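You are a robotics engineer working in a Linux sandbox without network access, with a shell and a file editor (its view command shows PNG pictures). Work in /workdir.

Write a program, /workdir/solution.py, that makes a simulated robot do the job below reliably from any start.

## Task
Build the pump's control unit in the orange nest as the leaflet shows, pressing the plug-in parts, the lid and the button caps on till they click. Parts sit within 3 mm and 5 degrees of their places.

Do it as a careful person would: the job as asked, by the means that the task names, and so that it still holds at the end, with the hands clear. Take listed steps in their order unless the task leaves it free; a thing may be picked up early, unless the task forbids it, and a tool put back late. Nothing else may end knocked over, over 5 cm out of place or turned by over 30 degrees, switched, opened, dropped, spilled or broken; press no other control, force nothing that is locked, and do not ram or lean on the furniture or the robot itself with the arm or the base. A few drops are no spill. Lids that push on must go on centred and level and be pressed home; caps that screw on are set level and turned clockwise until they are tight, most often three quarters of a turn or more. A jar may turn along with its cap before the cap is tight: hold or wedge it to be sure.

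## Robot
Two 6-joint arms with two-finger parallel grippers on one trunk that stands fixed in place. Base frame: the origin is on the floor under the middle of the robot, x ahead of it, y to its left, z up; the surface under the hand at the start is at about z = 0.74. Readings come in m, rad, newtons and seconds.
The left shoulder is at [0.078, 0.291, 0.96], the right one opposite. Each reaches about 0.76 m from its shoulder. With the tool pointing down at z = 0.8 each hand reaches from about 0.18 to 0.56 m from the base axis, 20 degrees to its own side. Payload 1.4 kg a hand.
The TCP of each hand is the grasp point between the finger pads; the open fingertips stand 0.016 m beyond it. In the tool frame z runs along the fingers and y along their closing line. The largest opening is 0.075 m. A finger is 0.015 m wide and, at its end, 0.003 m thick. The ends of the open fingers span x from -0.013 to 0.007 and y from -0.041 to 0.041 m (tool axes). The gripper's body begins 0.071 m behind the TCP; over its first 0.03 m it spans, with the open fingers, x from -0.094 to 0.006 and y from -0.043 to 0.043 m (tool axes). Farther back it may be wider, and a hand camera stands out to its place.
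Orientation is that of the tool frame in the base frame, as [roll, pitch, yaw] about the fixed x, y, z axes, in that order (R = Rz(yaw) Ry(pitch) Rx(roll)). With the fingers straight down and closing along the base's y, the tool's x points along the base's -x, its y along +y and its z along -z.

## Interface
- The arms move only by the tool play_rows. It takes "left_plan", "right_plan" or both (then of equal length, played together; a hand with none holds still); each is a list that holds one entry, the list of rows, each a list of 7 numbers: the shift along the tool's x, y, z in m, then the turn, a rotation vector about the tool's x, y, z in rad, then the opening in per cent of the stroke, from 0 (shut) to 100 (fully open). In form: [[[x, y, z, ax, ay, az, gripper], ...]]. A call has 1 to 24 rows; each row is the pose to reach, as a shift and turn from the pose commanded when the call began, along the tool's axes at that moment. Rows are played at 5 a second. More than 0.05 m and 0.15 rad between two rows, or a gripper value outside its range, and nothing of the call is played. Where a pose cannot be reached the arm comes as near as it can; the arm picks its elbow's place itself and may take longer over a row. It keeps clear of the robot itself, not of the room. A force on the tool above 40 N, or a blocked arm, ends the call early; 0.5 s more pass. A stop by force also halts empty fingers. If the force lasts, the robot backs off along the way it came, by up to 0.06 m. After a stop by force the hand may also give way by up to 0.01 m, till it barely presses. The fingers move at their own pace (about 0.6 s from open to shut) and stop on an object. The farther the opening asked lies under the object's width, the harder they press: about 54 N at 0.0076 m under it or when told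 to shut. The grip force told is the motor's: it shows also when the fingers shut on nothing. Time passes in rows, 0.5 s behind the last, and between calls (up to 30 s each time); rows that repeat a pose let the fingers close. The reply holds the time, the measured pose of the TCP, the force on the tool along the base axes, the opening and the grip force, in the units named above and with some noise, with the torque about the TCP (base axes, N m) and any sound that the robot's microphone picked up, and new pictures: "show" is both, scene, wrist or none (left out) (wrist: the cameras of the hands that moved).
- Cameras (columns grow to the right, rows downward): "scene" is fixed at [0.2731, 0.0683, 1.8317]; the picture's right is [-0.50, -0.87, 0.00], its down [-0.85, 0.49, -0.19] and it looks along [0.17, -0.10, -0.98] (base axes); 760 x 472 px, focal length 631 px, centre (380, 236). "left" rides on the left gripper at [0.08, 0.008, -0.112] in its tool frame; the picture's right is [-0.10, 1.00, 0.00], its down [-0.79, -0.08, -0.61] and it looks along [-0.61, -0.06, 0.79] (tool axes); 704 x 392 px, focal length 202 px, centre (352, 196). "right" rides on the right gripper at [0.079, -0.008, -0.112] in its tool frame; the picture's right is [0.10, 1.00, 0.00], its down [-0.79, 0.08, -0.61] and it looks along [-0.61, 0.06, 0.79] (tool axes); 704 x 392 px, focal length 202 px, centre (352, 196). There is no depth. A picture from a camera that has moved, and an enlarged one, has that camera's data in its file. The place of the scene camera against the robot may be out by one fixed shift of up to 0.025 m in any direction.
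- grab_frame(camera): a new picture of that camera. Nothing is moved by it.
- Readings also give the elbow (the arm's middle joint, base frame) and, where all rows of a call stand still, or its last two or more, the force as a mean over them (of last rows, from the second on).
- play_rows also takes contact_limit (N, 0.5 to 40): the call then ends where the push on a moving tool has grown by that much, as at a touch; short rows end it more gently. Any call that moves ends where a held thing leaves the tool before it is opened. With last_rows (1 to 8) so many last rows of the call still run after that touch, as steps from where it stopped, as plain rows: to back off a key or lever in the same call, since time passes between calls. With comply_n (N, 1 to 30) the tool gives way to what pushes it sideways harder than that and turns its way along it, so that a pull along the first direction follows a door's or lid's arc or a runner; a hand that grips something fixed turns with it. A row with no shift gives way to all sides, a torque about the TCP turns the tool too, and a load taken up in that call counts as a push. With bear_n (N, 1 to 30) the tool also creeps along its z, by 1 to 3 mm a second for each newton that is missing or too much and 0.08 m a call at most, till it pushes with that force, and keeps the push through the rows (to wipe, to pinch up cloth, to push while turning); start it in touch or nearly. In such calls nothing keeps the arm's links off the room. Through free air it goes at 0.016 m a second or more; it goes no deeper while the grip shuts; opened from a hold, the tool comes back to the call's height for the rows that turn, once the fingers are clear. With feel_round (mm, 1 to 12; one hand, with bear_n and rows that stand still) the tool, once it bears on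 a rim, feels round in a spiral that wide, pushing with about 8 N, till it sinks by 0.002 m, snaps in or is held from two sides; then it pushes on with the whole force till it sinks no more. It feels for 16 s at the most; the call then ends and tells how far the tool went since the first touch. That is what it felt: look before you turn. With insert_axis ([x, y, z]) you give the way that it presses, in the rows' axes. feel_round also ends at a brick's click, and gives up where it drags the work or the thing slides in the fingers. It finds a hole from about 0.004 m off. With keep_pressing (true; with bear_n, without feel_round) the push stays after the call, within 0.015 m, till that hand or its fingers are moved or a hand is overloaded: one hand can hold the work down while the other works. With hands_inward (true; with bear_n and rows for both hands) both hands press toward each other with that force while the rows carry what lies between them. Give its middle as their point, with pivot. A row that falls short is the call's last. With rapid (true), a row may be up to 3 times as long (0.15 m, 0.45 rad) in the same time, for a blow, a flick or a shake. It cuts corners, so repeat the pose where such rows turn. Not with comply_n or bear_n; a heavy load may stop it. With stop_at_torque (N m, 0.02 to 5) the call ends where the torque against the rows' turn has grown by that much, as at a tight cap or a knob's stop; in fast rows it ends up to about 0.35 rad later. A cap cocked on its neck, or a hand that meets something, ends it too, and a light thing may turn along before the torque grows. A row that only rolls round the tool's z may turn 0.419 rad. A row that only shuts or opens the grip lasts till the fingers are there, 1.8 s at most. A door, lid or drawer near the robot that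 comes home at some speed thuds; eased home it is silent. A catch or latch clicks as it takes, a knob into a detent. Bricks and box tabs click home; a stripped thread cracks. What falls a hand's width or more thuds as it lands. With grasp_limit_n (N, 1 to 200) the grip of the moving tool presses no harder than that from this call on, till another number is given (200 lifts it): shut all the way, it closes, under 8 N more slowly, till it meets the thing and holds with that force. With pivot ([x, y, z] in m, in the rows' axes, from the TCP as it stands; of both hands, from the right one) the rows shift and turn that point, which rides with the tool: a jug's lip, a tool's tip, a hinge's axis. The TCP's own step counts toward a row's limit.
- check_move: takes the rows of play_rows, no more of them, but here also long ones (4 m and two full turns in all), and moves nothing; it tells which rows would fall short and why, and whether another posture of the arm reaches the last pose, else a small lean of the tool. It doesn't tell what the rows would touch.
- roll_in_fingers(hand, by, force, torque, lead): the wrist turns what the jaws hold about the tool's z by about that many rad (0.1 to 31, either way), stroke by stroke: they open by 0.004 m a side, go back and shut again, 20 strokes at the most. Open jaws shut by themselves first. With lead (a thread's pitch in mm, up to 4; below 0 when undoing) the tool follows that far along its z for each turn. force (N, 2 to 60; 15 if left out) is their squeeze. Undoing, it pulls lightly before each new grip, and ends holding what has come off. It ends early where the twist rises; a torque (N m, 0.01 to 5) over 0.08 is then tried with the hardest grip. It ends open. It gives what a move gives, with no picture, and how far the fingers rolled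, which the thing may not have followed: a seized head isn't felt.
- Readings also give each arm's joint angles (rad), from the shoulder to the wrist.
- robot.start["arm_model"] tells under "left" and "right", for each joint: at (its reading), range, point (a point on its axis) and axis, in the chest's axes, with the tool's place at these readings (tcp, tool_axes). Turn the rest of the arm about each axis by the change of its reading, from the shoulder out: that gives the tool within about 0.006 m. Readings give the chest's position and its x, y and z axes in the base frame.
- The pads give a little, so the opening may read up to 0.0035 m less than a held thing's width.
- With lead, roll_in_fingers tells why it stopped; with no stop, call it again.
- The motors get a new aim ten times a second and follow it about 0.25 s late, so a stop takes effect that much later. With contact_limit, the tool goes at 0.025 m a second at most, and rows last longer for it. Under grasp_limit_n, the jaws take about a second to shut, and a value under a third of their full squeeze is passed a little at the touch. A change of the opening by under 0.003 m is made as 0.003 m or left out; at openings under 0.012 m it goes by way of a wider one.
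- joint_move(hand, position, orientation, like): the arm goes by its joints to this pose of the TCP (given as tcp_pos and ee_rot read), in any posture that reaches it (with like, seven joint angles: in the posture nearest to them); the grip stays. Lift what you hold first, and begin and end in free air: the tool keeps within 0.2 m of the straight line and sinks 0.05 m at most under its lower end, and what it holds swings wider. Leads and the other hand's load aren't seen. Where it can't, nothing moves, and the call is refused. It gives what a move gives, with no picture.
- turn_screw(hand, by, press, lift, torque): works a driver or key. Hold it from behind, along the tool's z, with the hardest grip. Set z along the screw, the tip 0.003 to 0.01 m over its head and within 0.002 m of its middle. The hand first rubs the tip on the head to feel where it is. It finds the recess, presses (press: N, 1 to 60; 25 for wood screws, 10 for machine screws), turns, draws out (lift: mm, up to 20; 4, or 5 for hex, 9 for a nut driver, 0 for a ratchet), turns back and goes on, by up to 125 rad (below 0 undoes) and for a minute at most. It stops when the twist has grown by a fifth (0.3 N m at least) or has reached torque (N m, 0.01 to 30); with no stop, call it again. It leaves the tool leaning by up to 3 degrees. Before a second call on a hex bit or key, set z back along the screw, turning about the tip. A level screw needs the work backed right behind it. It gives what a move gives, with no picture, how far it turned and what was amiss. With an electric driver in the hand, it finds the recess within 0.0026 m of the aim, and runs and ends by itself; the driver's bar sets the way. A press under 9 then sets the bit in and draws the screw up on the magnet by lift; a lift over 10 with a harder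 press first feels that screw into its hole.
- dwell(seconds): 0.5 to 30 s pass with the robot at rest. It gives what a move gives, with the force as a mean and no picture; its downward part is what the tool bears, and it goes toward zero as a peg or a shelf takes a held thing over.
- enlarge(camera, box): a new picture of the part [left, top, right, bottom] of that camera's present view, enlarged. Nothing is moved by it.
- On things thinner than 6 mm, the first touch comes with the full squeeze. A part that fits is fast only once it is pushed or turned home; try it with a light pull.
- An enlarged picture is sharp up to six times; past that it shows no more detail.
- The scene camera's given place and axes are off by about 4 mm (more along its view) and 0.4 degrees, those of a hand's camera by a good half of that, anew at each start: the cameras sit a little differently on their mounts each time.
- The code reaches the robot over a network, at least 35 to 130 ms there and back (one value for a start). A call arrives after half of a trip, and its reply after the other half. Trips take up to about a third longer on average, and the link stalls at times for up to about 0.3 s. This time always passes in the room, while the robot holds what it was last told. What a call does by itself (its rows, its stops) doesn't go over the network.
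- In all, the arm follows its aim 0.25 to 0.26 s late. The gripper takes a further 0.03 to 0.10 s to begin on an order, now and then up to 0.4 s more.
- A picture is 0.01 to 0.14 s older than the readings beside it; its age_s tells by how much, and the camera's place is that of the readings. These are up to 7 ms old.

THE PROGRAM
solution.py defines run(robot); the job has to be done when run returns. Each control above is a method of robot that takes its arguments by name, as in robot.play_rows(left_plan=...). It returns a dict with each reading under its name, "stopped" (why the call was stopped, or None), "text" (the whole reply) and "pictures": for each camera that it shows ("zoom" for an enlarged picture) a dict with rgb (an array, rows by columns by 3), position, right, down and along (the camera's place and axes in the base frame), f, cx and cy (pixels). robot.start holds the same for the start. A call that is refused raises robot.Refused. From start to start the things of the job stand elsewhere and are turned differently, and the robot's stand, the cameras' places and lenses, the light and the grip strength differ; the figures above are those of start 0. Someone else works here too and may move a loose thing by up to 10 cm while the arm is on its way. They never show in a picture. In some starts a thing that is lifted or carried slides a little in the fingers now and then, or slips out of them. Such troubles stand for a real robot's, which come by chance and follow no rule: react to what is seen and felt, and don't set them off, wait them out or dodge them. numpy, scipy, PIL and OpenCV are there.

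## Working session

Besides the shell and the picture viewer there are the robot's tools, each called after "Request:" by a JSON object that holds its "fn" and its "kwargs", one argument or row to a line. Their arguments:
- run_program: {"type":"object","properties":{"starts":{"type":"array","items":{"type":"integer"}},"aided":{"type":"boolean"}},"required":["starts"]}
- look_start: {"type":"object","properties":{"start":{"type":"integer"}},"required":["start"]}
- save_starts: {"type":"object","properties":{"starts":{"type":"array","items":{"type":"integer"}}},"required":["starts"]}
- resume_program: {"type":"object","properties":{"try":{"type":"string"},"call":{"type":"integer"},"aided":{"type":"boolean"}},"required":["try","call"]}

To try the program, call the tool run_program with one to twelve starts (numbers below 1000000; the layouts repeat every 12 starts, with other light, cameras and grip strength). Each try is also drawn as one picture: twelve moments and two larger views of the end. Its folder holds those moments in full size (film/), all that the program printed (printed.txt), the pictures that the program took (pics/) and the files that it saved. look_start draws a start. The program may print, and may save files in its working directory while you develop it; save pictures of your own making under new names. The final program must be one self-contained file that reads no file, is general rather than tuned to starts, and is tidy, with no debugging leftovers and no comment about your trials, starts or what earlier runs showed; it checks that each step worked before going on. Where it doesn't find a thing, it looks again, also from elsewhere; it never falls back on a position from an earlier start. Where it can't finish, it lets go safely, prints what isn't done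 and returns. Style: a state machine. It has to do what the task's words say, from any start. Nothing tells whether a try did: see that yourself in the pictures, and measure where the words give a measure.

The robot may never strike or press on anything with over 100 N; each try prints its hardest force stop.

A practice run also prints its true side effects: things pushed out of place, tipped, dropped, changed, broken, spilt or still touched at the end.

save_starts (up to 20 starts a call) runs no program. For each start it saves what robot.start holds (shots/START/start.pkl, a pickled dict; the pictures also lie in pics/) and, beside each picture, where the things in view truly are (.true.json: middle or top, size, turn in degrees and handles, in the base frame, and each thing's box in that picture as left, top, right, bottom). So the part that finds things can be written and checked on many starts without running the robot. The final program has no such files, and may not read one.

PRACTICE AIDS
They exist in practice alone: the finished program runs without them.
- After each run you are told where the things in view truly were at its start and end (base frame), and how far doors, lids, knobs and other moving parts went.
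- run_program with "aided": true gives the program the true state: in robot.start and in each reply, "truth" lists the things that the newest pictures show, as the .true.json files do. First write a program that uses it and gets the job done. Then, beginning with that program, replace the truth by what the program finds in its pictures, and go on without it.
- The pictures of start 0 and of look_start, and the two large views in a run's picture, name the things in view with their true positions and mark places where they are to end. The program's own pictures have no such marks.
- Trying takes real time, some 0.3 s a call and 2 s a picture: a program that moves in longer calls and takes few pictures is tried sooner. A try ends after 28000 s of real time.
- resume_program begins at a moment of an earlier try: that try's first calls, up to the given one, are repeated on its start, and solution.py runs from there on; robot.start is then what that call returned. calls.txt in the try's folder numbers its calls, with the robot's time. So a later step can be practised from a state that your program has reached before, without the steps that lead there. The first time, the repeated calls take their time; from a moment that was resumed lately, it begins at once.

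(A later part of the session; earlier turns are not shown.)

```bash
cd /workdir && ls && ls runs | tail -15 && wc -l src/*.py && cat build.sh
```

```text
__pycache__
build.sh
core.py
dev
pics
runs
shots
solution.py
src
start0
v
025_start45
025_start46
025_start47
026_start48
026_start49
026_start50
026_start51
026_start52
026_start53
026_start54
026_start55
026_start56
026_start57
026_start58
026_start59
    81 src/1_geo.py
   161 src/2_solid.py
   142 src/3_parts.py
   340 src/4_vision.py
   374 src/5_arm.py
   263 src/6_plan.py
   725 src/7_job.py
  2086 total
#!/bin/bash
# build.sh [final | STOP_PART [RESUME_STATE]]
cd /workdir
cat src/[1-9]_*.py > core.py
if [ "$1" = final ]; then cp core.py solution.py; else
{ cat core.py; echo; echo "STOP='$1'; RESUME='$2'; STATES='prepare calibrate survey choose look look_for_top search_nest lost plan pick carry replan set_down recover align insert fetch put_aside release check push_home finish'.split()"; [ -n "$EXP" ] && cat dev/$EXP.py; cat dev/harness.py; } > solution.py; fi
python3 -m py_compile solution.py
```

```bash
cd /workdir && cat src/7_job.py
```

```text
# ---------------------------------------------------------------- the job

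PARKED = np.array([0.55, 0.0, 1.55, 1.35, 0, 0])
NEST_DEPTHS = (0, 0.014, -0.014, 0.028, -0.028, 0.042)
SURE = 0.45
SLANTS = np.array([rot('z', k * 30 * DEG) @ rot('y', 32 * DEG) @ -UP for k in range(12)])
# Where to aim a part, attempt by attempt, in units of its play: along the way that it skids on a rim, and across.
# Aimed a little short, it skids into its seat.
AIMS = np.array([(-0.55, 0), (-0.8, 0), (-1.4, 0), (-0.6, 0.8), (-0.6, -0.8), (0.3, 0), (-2.2, 0)])
TILTS = np.array([rot('z', k * 2 * math.pi / count)[0] * angle * DEG
                  for angle, count in ((0, 1), (15, 6), (31, 12)) for k in range(count)])


class GiveUp(Exception):
    """The job can't be finished."""


class Part:
    def __init__(self, name, kind, base, seat):
        self.name, self.kind, self.base, self.seat = name, kind, base, pose(None, np.array(seat) * MM)
        self.pose = None      # where it lies, once recognised
        self.leads = []       # where it may lie, likeliest first
        self.refuted = []     # where it was looked for in vain
        self.place = None     # its pose in the nest's frame, once built in
        self.faith = 0.0      # how sure we are which end of it is the top
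        self.clicked = False
        self.vetted = False   # whether it is known to be within reach at its turn
        self.tries = {}

    def count(self, what, limit):
        self.tries[what] = self.tries.get(what, 0) + 1
        if self.tries[what] > limit:
            raise GiveUp(f'too many {what} for the {self.name}')
        return self.tries[what]


class Job:
    """The state machine: each state is a method that returns the next state."""

    def __init__(self, robot):
        self.robot = robot
        self.arms = [Arm(robot, hand) for hand in SIDE]
        self.parts = {step[0]: Part(*step) for step in LEAFLET}
        self.nest, self.sightings, self.stops = None, [], 0
        self.arm = self.part = self.step = self.in_hand = self.pinched = self.station = self.correction = None
        self.aims = []

    def run(self, state):
        while state:
            try:
                state = state()
            except Interrupted as reason:
                print('move interrupted:', reason)
                state = self.recover

    # -------- what is where

    def level(self):
        """The height above which the hands travel."""
        return BENCH + (0.088 if self.parts['lid'].place is not None else 0.068)

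    def built(self, nest=None):
        nest = self.nest if nest is None else nest
        return [(NEST.solids, nest)] + [(part.kind.solids, nest @ part.place)
                                        for part in self.parts.values() if part.place is not None]

    def loose(self):
        """The other parts that have been recognised on the bench."""
        return [(part.kind.solids, part.pose) for part in self.parts.values()
                if part is not self.part and part.place is None and part.pose is not None]

    def relief(self, *more):
        guessed = [([Drum('hidden', (0, 0), part.kind.radius / MM + 3, (0, part.kind.hi[2] / MM))],
                    pose(None, part.leads[0])) for part in self.parts.values()
                   if part is not self.part and part.place is None and part.pose is None and part.leads]
        return Relief(self.nest, self.built() + self.loose() + guessed + list(more))

    def seat(self, nest):
        base = self.parts.get(self.part.base)
        return nest @ (base.place if base else np.eye(4)) @ self.part.seat

    def around(self):
        return [self.arm.fingers()] + self.built() + self.loose()

    def on_nest(self, kind, T):
        """Whether a loose part lies on the nest or on what is in it, so that it may lie at any height and slant."""
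        return (np.abs(apply(inv(self.nest) @ T, kind.corners)[:, :2]) < NEST.hi[:2]).all(1).any()

    def lying(self, kind, T):
        return T if self.on_nest(kind, T) else rested(kind, T)

    # -------- moving to look

    def park(self, arm):
        arm.travel(PARKED * (arm.side, 1, 1, 1, 1, 1), self.level() + 0.05)

    def use(self, arm):
        if self.arm not in (None, arm):
            self.park(self.arm)
        self.arm = arm

    def view(self, point, distance, sights=-UP, arms=None, liking=None):
        """Brings a hand's camera to look at a point, as nearly along one of the lines of sight as it easily can."""
        options = []
        for arm, further in itertools.product(arms or self.arms, (0, 0.05, 0.12)):
            q, lines, cost = viewpoints(arm, point, distance + further, self.level(), self.nest)
            cost += 12 * (1 - lines @ np.atleast_2d(sights).T).min(1) + 15 * further + 0.5 * (self.arm is not arm)
            cost += liking(q) if liking else 0.15 * np.abs(q - arm.q).sum(1)
            if len(q):
                options.append((cost.min(), arm, q[cost.argmin()]))
        if not options:
            return False
        _, arm, q = min(options, key=lambda option: option[0])
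        self.use(arm)
        arm.opening = WIDEST
        arm.travel(q, self.level())
        return True

    # -------- states: getting ready

    def prepare(self):
        for arm in self.arms:
            picture = arm.develop(self.robot.start['pictures'][arm.hand])
            uv = picture.project(bench_grid(0.01)[15:60, 25:125])
            seen = picture.contains(uv) & (uv[..., 1] < 0.43 * picture.size[1])
            arm.gain = (BENCH_COLOUR / np.median(picture.sample(uv)[seen], axis=0)).astype(np.float32)
        for arm in sorted(self.arms, key=lambda arm: -arm.side * arm.q[0]):
            arm.jump(PARKED * (arm.side, 1, 1, 1, 1, 1))
        return self.calibrate

    def calibrate(self):
        """Finds each arm's joint offsets and camera mount from several views of the nest."""
        for arm in self.arms[::-1]:
            self.find_nest(arm)
            self.find_fingers(arm)
            self.adjust()
            used = [arm.q]
            while sum(sighting[0] is arm for sighting in self.sightings) < 7 and len(used) < 12:
                def novelty(q):
                    return -6 * np.linalg.norm((q[:, None] - used) * (1.5, 1.5, 1.5, 1, 1, 0.5), axis=2).min(1)

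                self.view(self.nest[:3, 3], (0.25, 0.31)[len(used) % 2], arms=[arm], liking=novelty)
                used.append(arm.q)
                self.sight_nest(arm)
        return self.survey

    def find_nest(self, arm):
        aims = [(x, y, BENCH) for x in (0.52, 0.4, 0.62) for y in (0.05, -0.15, 0.25)]
        for aim in ([] if self.nest is None else [self.nest[:3, 3]]) + aims:
            if self.view(np.array(aim), 0.36, arms=[arm]):
                picture = arm.frame()
                for _, point in spot(NEST, picture, resemblance(NEST, picture), bench_grid(2 * MM))[:2]:
                    self.view(point, 0.33, arms=[arm])
                    picture = arm.zoom(point[None], NEST.radius + 0.04)
                    T, score = max((recognise(NEST, np.r_[point[:2], BENCH + dz], picture, [arm.fingers()], 0.06,
                                              (30, 30, 15, 5, 5, 20)) for dz in NEST_DEPTHS), key=lambda found: found[1])
                    if score > SURE + 0.1:
                        T = T @ NEST.turns[int(T[0, 1] < 0)]
                        self.sightings.append((arm, arm.q + arm.slack, inv(picture.T) @ T))
                        self.nest = T if self.nest is None else self.nest
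                        return
        raise GiveUp('the nest was not found')

    def sight_nest(self, arm):
        picture = arm.zoom(apply(self.nest, NEST.corners), 0.015)
        for dz in NEST_DEPTHS:
            for T in search(alone(NEST), [shifted(self.nest, dz * UP)], picture, [arm.fingers()], 0.04):
                T, share = fit(alone(NEST), T, picture, [arm.fingers()], (15, 15, 15, 3, 3, 3), 8 * MM)
                if share > SURE + 0.1:
                    self.sightings.append((arm, arm.q + arm.slack, inv(picture.T) @ T))
                    return self.adjust()

    def find_fingers(self, arm):
        fingers = [(gripper_solids(arm.width), np.eye(4))]
        picture = arm.zoom(apply(arm.tool(), [(0, y, z) for y in (-0.05, 0.05) for z in (0.016, -0.035)]), 0.005)
        T, share = fit(fingers, arm.tool(), picture, [], (3, 3, 3, 0.1, 0.1, 0.1), 8 * MM)
        if share > SURE:
            arm.mount = arm.seen_mount = inv(T) @ picture.T

    def adjust(self):
        """The arms' errors, the camera mounts and the nest's pose that best explain all sightings of the nest.

        However far the joints are off, each hand reads nearly true just over the bench ahead of its shoulder."""
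        spread = np.repeat([2.5 * DEG, 15 * MM, 0.4 * MM, 0.2 * DEG], (6, 3, 3, 3))
        noise = np.tile(np.repeat([0.7 * MM, 0.2 * DEG], 3), len(self.sightings))
        flexed = [flexure(arm.side, q) for arm, q, _ in self.sightings]
        trusted = [pose(DOWN, (0.375, 0.3 * arm.side, 0.79)) for arm in self.arms]

        def take(x):
            for arm, values in zip(self.arms, x[3:].reshape(2, -1) * spread):
                arm.offsets, arm.shift, arm.mount = values[:6], values[6:9], from_twist(values[9:]) @ arm.seen_mount
            self.nest = NEST.placed(NEST.rests[0], (x[0], x[1], BENCH), x[2])

        def errors(x):
            take(x)
            misfit = np.array([to_twist(inv(self.nest) @ arm.frames(q, flex)[6] @ arm.mount @ seen)
                               for (arm, q, seen), flex in zip(self.sightings, flexed)]).ravel() / noise
            off = [(arm.tool(joints_for(arm.side, T)) - T)[:3, 3] / MM + 0.7 * UP for arm, T in zip(self.arms, trusted)]
            return np.r_[misfit / (1 + (misfit / 3) ** 2) ** 0.25, np.ravel(off) / 1.2, x[3:]]

        first = np.r_[self.nest[:2, 3], math.atan2(self.nest[1, 0], self.nest[0, 0]), np.zeros(30)]
        take(least_squares(errors, first, x_scale=np.r_[0.01, 0.01, 0.03, np.ones(30)], max_nfev=12).x)

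    # -------- states: finding parts

    def survey(self):
        """Looks over the whole bench; each round does so from other places."""
        rounds = self.part.count('surveys', 4) if self.part else 0
        aside = (0, 0.12, -0.12)[rounds % 3]
        pictures = []
        aims = ((-0.29, 0.1), (-0.29, -0.17), (0, -0.2), (0.3, -0.17), (0.3, 0.1), (0, 0.12))
        for x, y in aims:
            if self.view(apply(self.nest, (x + aside, y, -0.008)), 0.38 - 0.02 * rounds,
                         liking=lambda q: 2 * np.abs(q[:, 0] + q[:, 5])):
                pictures.append((self.arm.frame(), self.arm.fingers()))
        if self.part:
            self.part.refuted = []
        self.take_stock(pictures, [part for part in self.parts.values() if part.place is None and part.pose is None])
        return self.search_nest if self.part and 'carries' in self.part.tries else self.choose

    def take_stock(self, pictures, parts):
        """Updates these parts from wide pictures: the large ones are recognised, the small ones get leads."""
        grid = bench_grid(2 * MM)
        free = furniture(self.nest, grid + (0.015, 0, 0)) == 0
        for part in sorted(parts, key=lambda part: -part.kind.radius):
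            found = []
            known = self.built() + [(other.kind.solids, other.pose) for other in self.parts.values()
                                    if other.place is None and other.pose is not None]
            for picture, fingers in pictures:
                like = resemblance(part.kind, picture) * (1 - picture.covered([fingers] + known))
                like[int(0.62 * len(like)):] = 0
                found += [(strength, np.r_[point[:2], BENCH], picture, fingers)
                          for strength, point in spot(part.kind, picture, like, grid, free) if picture.grain(point) < 3 * MM]
            found.sort(key=lambda lead: -lead[0])
            part.leads = []
            for _, point, _, _ in found:
                if all(np.linalg.norm(point - other) > 0.02 for other in part.leads + part.refuted):
                    part.leads.append(point)
            del part.leads[4:]
            for _, point, picture, fingers in found[:3] if part.kind.large else []:
                T, score = recognise(part.kind, point, picture, [fingers] + known, 0.04)
                if score > SURE and not self.on_nest(part.kind, T):
                    part.pose = rested(part.kind, T)
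                    break
        first, second = (part for part in self.parts.values() if part.kind is WHITE_CAP)
        if first in parts and second in parts:
            second.leads = second.leads[1:] + second.leads[:1]

    def choose(self):
        """First all parts are found, then those are fetched that the work will put out of reach, then the next is built in."""
        left = [part for part in self.parts.values() if part.place is None]
        if not left:
            return self.finish
        for self.part in left:
            if self.part.pose is None and (self.part is left[0] or self.part.leads and self.part.tries.get('looks', 0) < 4):
                return self.look
        for turn, self.part in enumerate(left):
            if self.part.pose is not None and not self.part.vetted:
                self.part.vetted = True
                if turn and (self.on_nest(self.part.kind, self.part.pose) or not self.within_reach(left[:turn], left[turn + 1:])):
                    return self.fetch
        self.part = left[0]
        return self.plan

    def within_reach(self, earlier, later):
        """Whether the part can be gripped once the earlier ones are built in."""
        def final(part):
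            return final(self.parts[part.base]) @ part.seat if part.base in self.parts else self.nest @ part.seat

        bodies = [(part.kind.solids, final(part)) for part in earlier]
        bodies += [(part.kind.solids, part.pose) for part in later if part.pose is not None]
        return grip_costs(self.part.kind, self.part.pose[None], self.arms, Relief(self.nest, self.built() + bodies))[0].min() < 8

    def look(self):
        """Follows the part's best lead with a close look, at a slant against the glare; if in doubt from other sides."""
        part, kind = self.part, self.part.kind
        if not part.leads:
            return self.survey
        part.count('looks', 30)
        point, sights = part.leads.pop(0), SLANTS
        for _ in range(3):
            if not self.view(point, 0.3 if kind.large else 0.23, sights):
                break
            picture = self.arm.zoom(point[None], kind.radius + 0.025)
            T, score = recognise(kind, point, picture, self.around(), 0.025)
            if score > SURE:
                return self.found(T, picture)
            if score < 0.25:
                break
            sights = sights[np.argsort(sights @ (point - picture.eye))[:-4]]
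        part.refuted.append(point)
        elsewhere = part.leads
        self.take_stock([(self.arm.frame(), self.arm.fingers())], [part])
        part.leads = elsewhere[:1] + part.leads[:1] + elsewhere[1:]
< truncated lines 297-447 >
...ne may hang a little askew.
        give = np.ones(6) if kind.large else np.array([1, 1, 1, 0.3, 1, 0.3])
        if not kind.large:
            expected = turned(expected, np.cross(expected[:3, :3] @ self.pinched, axes[:, 1]), pad)
        T, share = fit_part(kind, expected, picture, others, doubt * give, 3 * MM, axes)
        if share < SURE + 0.15:
            swung = [turned(expected, axes[:, 1] * angle * DEG, pad) for angle in range(-30, 31, 6)]
            sight = unit(apply(T, kind.middle) - picture.eye)
            guesses = search(alone(kind), swung, picture, others, 0.012)[:3]
            guesses += [shifted(T, deeper * MM * sight) for deeper in (-7, 7, -14, 14) if share < SURE]
            fits = [fit_part(kind, guess, picture, others, (6, 1, 6, 1.5, 10, 1.5) * give, 3 * MM, axes) for guess in guesses]
            T, share = max([(T, share)] + [found for found in fits if found[1] > max(1.25 * share, share + 0.1, 0.35)],
                           key=lambda found: found[1])
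        if share > (0.25 if np.linalg.norm((T - self.held())[:3] @ np.r_[kind.middle, 1]) < 3 * MM else 0.38):
            self.in_hand = inv(arm.tool()) @ T
            arm.load = apply(self.in_hand, kind.corners)

    def carry(self):
        """Takes the part to above where it is to go, and checks how it sits in the fingers."""
        part, step, arm = self.part, self.step, self.arm
        part.count('carries', 30)
        if step.target is None:
            return self.put_aside
        arm.travel(arm.joints(step.target @ inv(self.in_hand)), self.level())
        self.see_held(arm.zoom(apply(self.held(), part.kind.corners), 0.012), self.built() + self.loose())
        tool, wider = step.target @ inv(self.in_hand), WIDER_TO_RELEASE if step.final else WIDER_TO_PICK
        if np.isinf(effort(arm, tool[None], np.array([step.width]), wider, self.relief(), True)[0]):
            return self.replan
        step.grip, self.station, self.correction = inv(self.in_hand), self.nest, np.zeros(3)
        return self.align if step.final else self.set_down

    def replan(self):
        """The part doesn't sit in the fingers as planned: finds a way on from the grip as it is."""
        part, step, relief = self.part, self.step, self.relief()
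        step.grip = inv(self.in_hand)
        if part.count('changes of plan', 12) % 3:
            self.step = plan_step(part.kind, step.source, self.seat(self.nest), self.arms, relief, step)
            if self.step:
                return self.carry
        self.step = step
        return self.put_aside

    def put_aside(self):
        """Sets the held part down on a free spot, the way up that it had when it was picked."""
        step, arm, kind = self.step, self.arm, self.part.kind
        spot = self.relief().free_spots(kind.radius, [(0.46, 0.4 * arm.side)])[0]
        q = arm.joints(step.source @ inv(self.in_hand))
        tool = turned(arm.tool(q), UP * (arm.joints(pose(DOWN, spot + 0.03 * UP))[0] - q[0]), shoulder(arm.side))
        tool = shifted(tool, (spot - apply(tool @ self.in_hand, kind.middle)) * (1, 1, 0))
        tool = shifted(tool, UP * (BENCH - apply(tool, np.r_[arm.load, hull(step.width)])[:, 2].min()))
        step.target = tool @ self.in_hand
        arm.travel(arm.joints(tool), self.level())
        self.set_down()
        self.part.leads, self.part.pose = [np.r_[apply(self.part.pose, kind.middle)[:2], BENCH]], None
        return self.look

    def set_down(self):
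        part, step, arm = self.part, self.step, self.arm
        goal = step.target @ inv(self.in_hand)
        foot = apply(inv(goal), np.r_[apply(step.target, part.kind.middle)[:2], BENCH])
        hover = arm.swung(goal, foot, 5 * MM)
        arm.go_straight(arm.joints(hover), 0.4)
        arm.settle(hover, foot, (6, 6, 2.5, 0.9, 0.9, 3))
        arm.lower(foot, 10 * MM)
        self.let_go(foot, WIDER_TO_PICK)
        part.pose = rested(part.kind, part.pose)
        return self.choose

    def let_go(self, foot, wider):
        arm = self.arm
        arm.press(foot, 0.5, 0.3)
        self.part.pose = self.held()
        arm.load, self.in_hand = np.zeros((0, 3)), None
        arm.grip(self.step.width + wider)
        arm.go_straight(arm.raised(arm.q, 0.025), 0.25)
        arm.lift(self.level())

    def recover(self):
        """After a stop, or with nothing in the fingers: backs off and takes up the work from where things are."""
        self.stops += 1
        if self.stops > 25:
            raise GiveUp('too many moves were stopped')
        arm, part = self.arm, self.part
        if self.in_hand is not None:
            arm.grip(0)
            if self.holding():
                arm.lift(self.level())
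                return self.carry
            part.pose, part.clicked, self.in_hand, arm.load = self.held(), False, None, np.zeros((0, 3))
        if arm:
            arm.grip(arm.width + WIDER_TO_RELEASE)
            arm.lift(self.level())
        if part is None:
            return self.calibrate
        return self.look if part.pose is None else self.check if self.on_seat() else self.lost

    # -------- states: building in

    def on_seat(self):
        return np.linalg.norm((self.part.pose - self.seat(self.nest))[:3, 3]) < 0.015

    def see_station(self, picture, held):
        """Measures the nest and the part's base, as they show from the present posture; False if they don't."""
        base = self.parts.get(self.part.base)
        carriers = [part for part in dict.fromkeys((self.parts['case'], base)) if part and part.place is not None]
        group = alone(NEST) + [(part.kind.solids, part.place) for part in carriers]
        others = [self.arm.fingers(), *held] + [(part.kind.solids, self.station @ part.place) for part in self.parts.values()
                                                if part.place is not None and part not in carriers]
        T, share = fit(group, self.station, picture, others, (3, 3, 2, 0.4, 0.4, 0.7), 3 * MM)
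        for dz in (0, -5 * MM, 5 * MM):
            for guess in search(group, [shifted(self.nest, dz * UP)], picture, others, 0.012) if share < 0.55 else ():
                other = fit(group, guess, picture, others, (5, 5, 3, 0.7, 0.7, 1), 3 * MM)
                T, share = other if other[1] > share + 0.03 else (T, share)
        if share < 0.3:
            return False
        self.station = T
        if base:
            others += [(solids, T @ place) for solids, place in group[:-1]]
            seen, share = fit(alone(base.kind), T @ base.place, picture, others, (0.7, 0.7, 0.1, 0.05, 0.05, 0.5), 1.5 * MM)
            if share > 0.35:
                base.place = base.place @ from_twist(to_twist(inv(T @ base.place) @ seen) * (1, 1, 0, 0, 0, 1))
        return True

    def measure_fit(self):
        """Measures the held part and its seat in one picture; returns the pose that the part is to end in."""
        kind, arm = self.part.kind, self.arm
        points = np.r_[apply(self.held(), kind.corners), apply(self.seat(self.station), kind.corners)]
        picture = arm.zoom(points, 0.025)
        if not self.see_station(picture, [(kind.solids, self.held())]):
            self.see_station(arm.zoom(apply(self.nest, NEST.corners), 0.01), [(kind.solids, self.held())])
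        self.see_held(picture, self.built(self.station), (1, 0.5, 1, 0.7, 1.5, 0.7))
        return kind.nearest_alike(self.seat(self.station), self.step.target)

    def align(self):
        """Brings the part to where a turn of the shoulder will lower it into its seat."""
        part, kind, arm = self.part, self.part.kind, self.arm
        part.count('attempts', 4 * len(AIMS))
        if not self.aims:
            return self.put_aside
        along, aside = self.aims.pop(0) * kind.play * MM
        near, lever = 0.52 * kind.play, max(kind.radius, 0.032)
        tolerance = (near, near, 3, 1.3, 1.3, 10 if kind.round else near * MM / (lever * DEG))
        for shot in range(7):
            self.step.target = self.measure_fit()
            slid = to_twist(self.in_hand @ self.step.grip)
            if np.linalg.norm(slid[3:]) > 6 * DEG or np.linalg.norm(slid[:3]) > 5 * MM:
                return self.carry
            foot = self.in_hand[:3, 3]
            skid = arm.skid(foot)
            mouth = shifted(self.step.target, self.correction + along * skid + aside * np.cross(UP, skid) + (kind.entry - MM) * UP)
            height = (self.held() - mouth)[2, 3]
            off = to_twist(inv(mouth) @ arm.swung(arm.tool(), foot, -height) @ self.in_hand)
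            print(f'   off {np.round(off[:3] / MM, 2)} {np.round(off[3:] / DEG, 2)} gap {height / MM - 1:.1f}')
            miss = max(np.hypot(*off[:2]), abs(off[5]) * lever * (not kind.round)) / (kind.play * MM)
            if shot and miss < 0.45 + 0.12 * shot and np.hypot(*off[3:5]) < (2 + 0.2 * shot) * DEG:
                return self.insert
            goal = mouth @ inv(self.in_hand)
            hover = arm.swung(goal, foot, 6 * MM)
            if shot == 0 or miss > 3.5 or height > 0.014:
                arm.come_down(shifted(hover, self.station[:3, 0] * kind.detour), foot)
            path = unit(apply(hover, foot) - apply(goal, foot))
            across = unit(np.cross(path, (1, 0, 0)))
            arm.settle(hover, foot, tolerance, np.c_[across, np.cross(path, across), path], 10)
        return self.align

    def insert(self):
        """Lowers the part and bears on it; unless it clicks, looks whether it has gone in or stands on the rim."""
        part, kind, arm = self.part, self.part.kind, self.arm
        arm.heard, foot = '', self.in_hand[:3, 3]
        arm.lower(foot, (self.held() - self.step.target)[2, 3] - kind.entry + 12 * MM)
        self.report('lowered', self.step.target)
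        for forces in ((7, 13, 19), (23, 28)) if kind.clicks else ((5,), (10,)):
            self.bear_down(foot, forces)
            self.report('borne', self.step.target)
            if 'snap' in arm.heard:
                return self.release
            arm.press(foot, 2, 0.3)
            off = to_twist(inv(self.measure_fit()) @ self.held())
            print(f'   seen {np.round(off[:3] / MM, 2)} {np.round(off[3:] / DEG, 2)}')
            if np.hypot(*off[:2]) > (kind.play + 1.3) * MM or off[2] > kind.entry - 2 * MM:
                break
            if off[2] < 2.5 * MM and (not kind.clicks or max(forces) > 25):
                return self.release
        sight = apply(self.held(), kind.middle) - (arm.tool() @ arm.mount)[:3, 3]
        misjudged = off[2] - kind.entry
        if abs(misjudged) < 5 * MM:
            self.correction = (misjudged - np.clip(misjudged, -1.5 * MM, 1.5 * MM)) * sight / min(sight[2], -0.1)
        arm.go_straight(arm.raised(arm.q, 0.012), 0.2)
        return self.align

    def report(self, what, target):
        off = to_twist(inv(target) @ self.held())
        print('  ', what, np.round(off[:3] / MM, 2), np.round(off[3:] / DEG, 2), 'snap' in self.arm.heard)

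    def bear_down(self, point, forces):
        """Presses harder and harder till the part clicks."""
        for force in forces:
            if 'snap' not in self.arm.heard:
                with contextlib.suppress(Interrupted):
                    self.arm.press(point, force)
                print('   pressed', force, 'snap' in self.arm.heard)

    def release(self):
        self.let_go(self.in_hand[:3, 3], WIDER_TO_RELEASE)
        self.part.clicked = 'snap' in self.arm.heard
        return self.check

    def check(self):
        """Looks whether the part is home; if not it is pushed again, or taken up again."""
        part, kind, arm = self.part, self.part.kind, self.arm
        part.count('checks', 10)
        arm.grip(WIDEST)
        picture = arm.zoom(apply(part.pose, kind.corners), 0.03)
        self.see_station(picture, [(kind.solids, part.pose)])
        seat = kind.nearest_alike(self.seat(self.station), part.pose)
        others = [arm.fingers()] + self.built(self.station)
        doubt = np.r_[0.3 * kind.play, 0.3 * kind.play, 2, 1, 1, 1]
        T, share = max((fit(alone(kind), shifted(seat, dz * UP), picture, others, doubt, 2 * MM)
                        for dz in np.linspace(0, kind.entry, 4)), key=lambda found: found[1])
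        off = to_twist(inv(seat) @ T)
        print(f'{part.name}: check', np.round(off[:3] / MM, 2), np.round(off[3:] / DEG, 2), round(share, 2), part.clicked)
        seen = share > 0.33 and np.hypot(*off[:2]) < 2.5 * MM and np.linalg.norm(off[3:]) < 4 * DEG
        pushed = not kind.clicks or part.clicked or part.tries.get('pushes', 0) >= 2
        if (seen and off[2] < (3.5 if part.clicked else 2) * MM and pushed) or (part.clicked and not seen):
            part.place = inv(self.station) @ seat @ from_twist(off * (1, 1, 0, 0, 0, 1) * (seen and kind.large))
            return self.choose
        part.pose = T
        if not seen:
            return self.lost
        self.top_known(picture)
        part.pose = self.nest @ inv(self.station) @ part.pose
        return self.push_home if kind.clicks and off[2] < kind.entry and part.pose[2, 2] > 0 else self.plan

    def push_home(self):
        """Presses on the part's top with the shut fingertips."""
        part, kind = self.part, self.part.kind
        part.count('pushes', 4)
        crown = apply(inv(self.seat(self.nest)) @ part.pose, (0, 0, kind.crown))
        push = plan_push(apply(self.seat(self.nest), crown), self.arms, self.relief())
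        if push is None:
            raise GiveUp(f'no way to press on the {part.name}')
        arm, tip, tool = push
        self.use(arm)
        arm.opening = 0
        arm.travel(arm.joints(tool), self.level() + 0.01)
        for _ in range(2):
            self.see_station(arm.zoom(apply(part.pose, kind.corners), 0.04), [(kind.solids, part.pose)])
            hover = arm.swung(shifted(tool, apply(self.seat(self.station), crown) - apply(tool, tip)), tip, 6 * MM)
            arm.go_straight(arm.joints(hover), 0.3)
            arm.settle(hover, tip, (1, 1, 2, 2, 2, 5))
        arm.heard = ''
        arm.lower(tip, 12 * MM)
        self.bear_down(tip, (12, 20, 27, 33))
        arm.press(tip, 0.5, 0.3)
        part.clicked |= 'snap' in arm.heard
        arm.go_straight(arm.raised(arm.q, 0.02), 0.25)
        arm.lift(self.level())
        return self.check

    def finish(self):
        self.park(self.arm)
        print('the control unit is built')

    def give_up(self, reason):
        """Lets go safely and tells what is left."""
        with contextlib.suppress(Interrupted, self.robot.Refused):
            if self.in_hand is not None and self.holding():
                self.put_aside()
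            if self.arm:
                self.park(self.arm)
        print(f'not done ({reason}):', ', '.join(name for name, part in self.parts.items() if part.place is None))


def run(robot):
    job = Job(robot)
    try:
        job.run(job.prepare)
    except (GiveUp, robot.Refused) as reason:
        job.give_up(reason)
```

```bash
cd /workdir && sed -n 294,450p src/7_job.py
```

```text
        elsewhere = part.leads
        self.take_stock([(self.arm.frame(), self.arm.fingers())], [part])
        part.leads = elsewhere[:1] + part.leads[:1] + elsewhere[1:]
        return self.choose

    def search_nest(self):
        """Looks for a part that may have fallen onto the nest, by its colour where nothing there should have it."""
        part, kind, relief = self.part, self.part.kind, self.relief()
        part.count('searches of the nest', 12)
        grid = bench_grid(2 * MM) + 0.02 * UP
        near = (np.abs(apply(inv(self.nest), grid)[..., :2]) < NEST.hi[:2] + 0.02 + kind.radius).all(-1)
        sights = unit(SLANTS - 0.6 * UP)
        for _ in range(3 if part.pose is None else 0):
            if not self.view(self.nest[:3, 3], 0.28, sights):
                break
            wide = self.arm.frame()
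            like = resemblance(kind, wide) if kind.large else strangeness(kind, wide, self.built())
            like *= 1 - wide.covered([self.arm.fingers()] + self.loose())
            for _, point in [lead for lead in spot(kind, wide, like, grid, near) if lead[0] > 0.06][:3]:
                picture = self.arm.zoom(point[None], kind.radius + 0.025)
                point = relief.under(point, picture.eye, kind)
                T, score = recognise(kind, point, picture, self.around(), 0.6 * kind.radius + 0.008, (20, 20, 10, 10, 10, 20), TILTS)
                if score > SURE:
                    return self.found(T, picture)
            sights = sights[np.argsort(sights @ (self.nest[:3, 3] - wide.eye))[:-4]]
        return self.choose

    def found(self, T, picture):
        part = self.part
        part.pose, part.refuted, part.vetted, part.faith = self.lying(part.kind, T), [], False, 0.0
        return self.choose if self.top_known(picture) else self.look_for_top

    def top_known(self, picture):
        """Turns the part's pose end for end if its marks say so; tells whether its top is known."""
        part, kind = self.part, self.part.kind
        if not len(kind.marks):
            return True
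        other = part.pose @ turned(np.eye(4), (0, math.pi, 0), kind.middle)
        part.faith += marks_seen(kind, part.pose, picture, self.around()) - marks_seen(kind, other, picture, self.around())
        if part.faith < 0:
            part.pose = other
        part.faith = min(abs(part.faith), 1.5)
        return part.faith > 0.6

    def look_for_top(self):
        part, kind = self.part, self.part.kind
        middle = apply(part.pose, kind.middle)
        end = part.pose[:3, 2] * np.sign(part.pose[:3, 2] @ (middle - shoulder(self.arm.side)))
        for way in (1, -1):
            if self.view(middle, 0.21, unit(0.8 * way * end * (1, 1, 0) - UP)):
                picture = self.find_again()
                if picture is None:
                    return self.lost
                if self.top_known(picture):
                    break
        return self.choose

    def find_again(self):
        """Refines the pose of the part where it was last seen; returns the picture, or None if it isn't there."""
        part, kind = self.part, self.part.kind
        picture = self.arm.zoom(apply(part.pose, kind.corners), 0.012)
        guesses = [turned(part.pose, UP * angle * DEG, apply(part.pose, kind.middle)) for angle in (0, -6, 6, -14, 14)]
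        best, doubt = (0, None), (6, 6, 4, 5, 5, 10) if self.on_nest(kind, part.pose) else (6, 6, 0.8, 0.5, 0.5, 10)
        for T in [part.pose] + search(alone(kind), guesses, picture, self.around(), 0.012)[:2]:
            T, share = fit_part(kind, T, picture, self.around(), doubt, 3 * MM)
            score = share * ramp(plausibility(kind, T, picture, self.around()), 0.1, 0.35)
            best = max(best, (score, T), key=lambda found: found[0])
        if best[0] < SURE - 0.03 * min(part.tries.get('plans', 0), 4):
            return None
        part.pose = best[1]
        return picture

    def lost(self):
        """The part isn't where it should be: look for it round about."""
        part = self.part
        point = np.r_[apply(part.pose, part.kind.middle)[:2], BENCH]
        self.arm.load, self.in_hand, part.pose, part.refuted = np.zeros((0, 3)), None, None, []
        part.leads = [point]
        if self.view(point, 0.36):
            self.take_stock([(self.arm.frame(), self.arm.fingers())], [part])
            part.leads.sort(key=lambda lead: np.linalg.norm(lead - point) > 0.13)
        return self.search_nest if np.linalg.norm(point - self.nest[:3, 3]) < 0.11 + part.kind.radius else self.choose

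    # -------- states: fetching

    def plan(self):
        part = self.part
        part.count('plans', 16)
        self.step = plan_step(part.kind, self.lying(part.kind, part.pose), self.seat(self.nest), self.arms, self.relief())
        if self.step is None:
            return self.fetch
        part.pose = self.step.source
        return self.pick

    def fetch(self):
        """Plans to bring the part nearer in any grip, or first a neighbour that is in the way."""
        part = self.part
        part.count('fetches', 6)
        lying = [other for other in self.parts.values() if other.place is None and other.pose is not None]
        for self.part in sorted(lying, key=lambda other: np.linalg.norm((other.pose - part.pose)[:3, 3])):
            self.step = plan_pinch(part.kind, part.pose, self.arms, self.relief((part.kind.solids, part.pose)))
            if self.step:
                part.vetted = self.part is part
                return self.pick if self.part is part else self.fetch
        return self.choose

    def pick(self):
        part, step, arm = self.part, self.step, self.step.arm
        self.use(arm)
        arm.opening = WIDEST
        arm.travel(arm.joints(step.source @ step.grip), self.level())
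        picture = self.find_again()
        if picture is None:
            return self.lost
        self.top_known(picture)
        part.pose = part.kind.nearest_alike(part.pose, step.source)
        change, goal = to_twist(inv(step.source) @ part.pose), part.pose @ step.grip
        moved = max(np.linalg.norm(change[:3]) / (6 * MM), np.linalg.norm(change[3:]) / (8 * DEG))
        if moved > 2.5 or moved > 1 and np.isinf(effort(arm, goal[None], np.array([step.width]), WIDER_TO_PICK, self.relief(), True)[0]):
            part.vetted = False
            return self.choose
        arm.opening = min(step.width + WIDER_TO_PICK, WIDEST)
        arm.go_straight(arm.joints(shifted(goal, 0.02 * UP)), 0.6)
        closing = unit(goal[:3, 1] * (1, 1, 0))
        axes = np.c_[np.cross(closing, UP), closing, UP]
        arm.settle(shifted(goal, 0.02 * UP), PAD, (3, 2.5, 5, 2, 2, 2.5), axes, 3)
        arm.go_straight(arm.joints(goal), 0.2)
        arm.settle(goal, PAD, (1.8, 2.5, 1.3, 2, 2, 2.5), axes, 6)
        before = arm.tool()
        arm.grip(0)
        if not self.holding() or step.target is not None and not -4.5 * MM < arm.width - step.width < 2 * MM:
            arm.grip(step.width + WIDER_TO_PICK)
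            arm.lift(self.level())
            return self.lost
        off = to_twist(inv(before) @ part.pose @ step.grip)
        self.in_hand = from_twist(off * (1, 0, 1, 0, 1, 0)) @ inv(step.grip)
        arm.load, self.pinched, self.aims = apply(self.in_hand, part.kind.corners), step.grip[:3, 1], list(AIMS)
        arm.go_straight(arm.raised(arm.q, 0.02), 0.25)
        return self.carry

    def holding(self):
        return self.arm.width > np.clip(self.step.width - 4.5 * MM, MM, 8 * MM)

    def held(self):
        return self.arm.tool() @ self.in_hand

    def see_held(self, picture, others, doubt=(2.5, 0.7, 2.5, 1, 3, 1)):
        """Measures how the part sits in the fingers, in which it may have slid or swung."""
        kind, arm = self.part.kind, self.arm
        if not self.holding():
            raise Interrupted('the fingers are empty')
        others = [arm.fingers()] + others
        axes, pad, expected = arm.tool()[:3, :3], apply(arm.tool(), PAD), self.held()
        # A small part stays flat on the pads; a large one may hang a little askew.
        give = np.ones(6) if kind.large else np.array([1, 1, 1, 0.3, 1, 0.3])
        if not kind.large:
            expected = turned(expected, np.cross(expected[:3, :3] @ self.pinched, axes[:, 1]), pad)
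```

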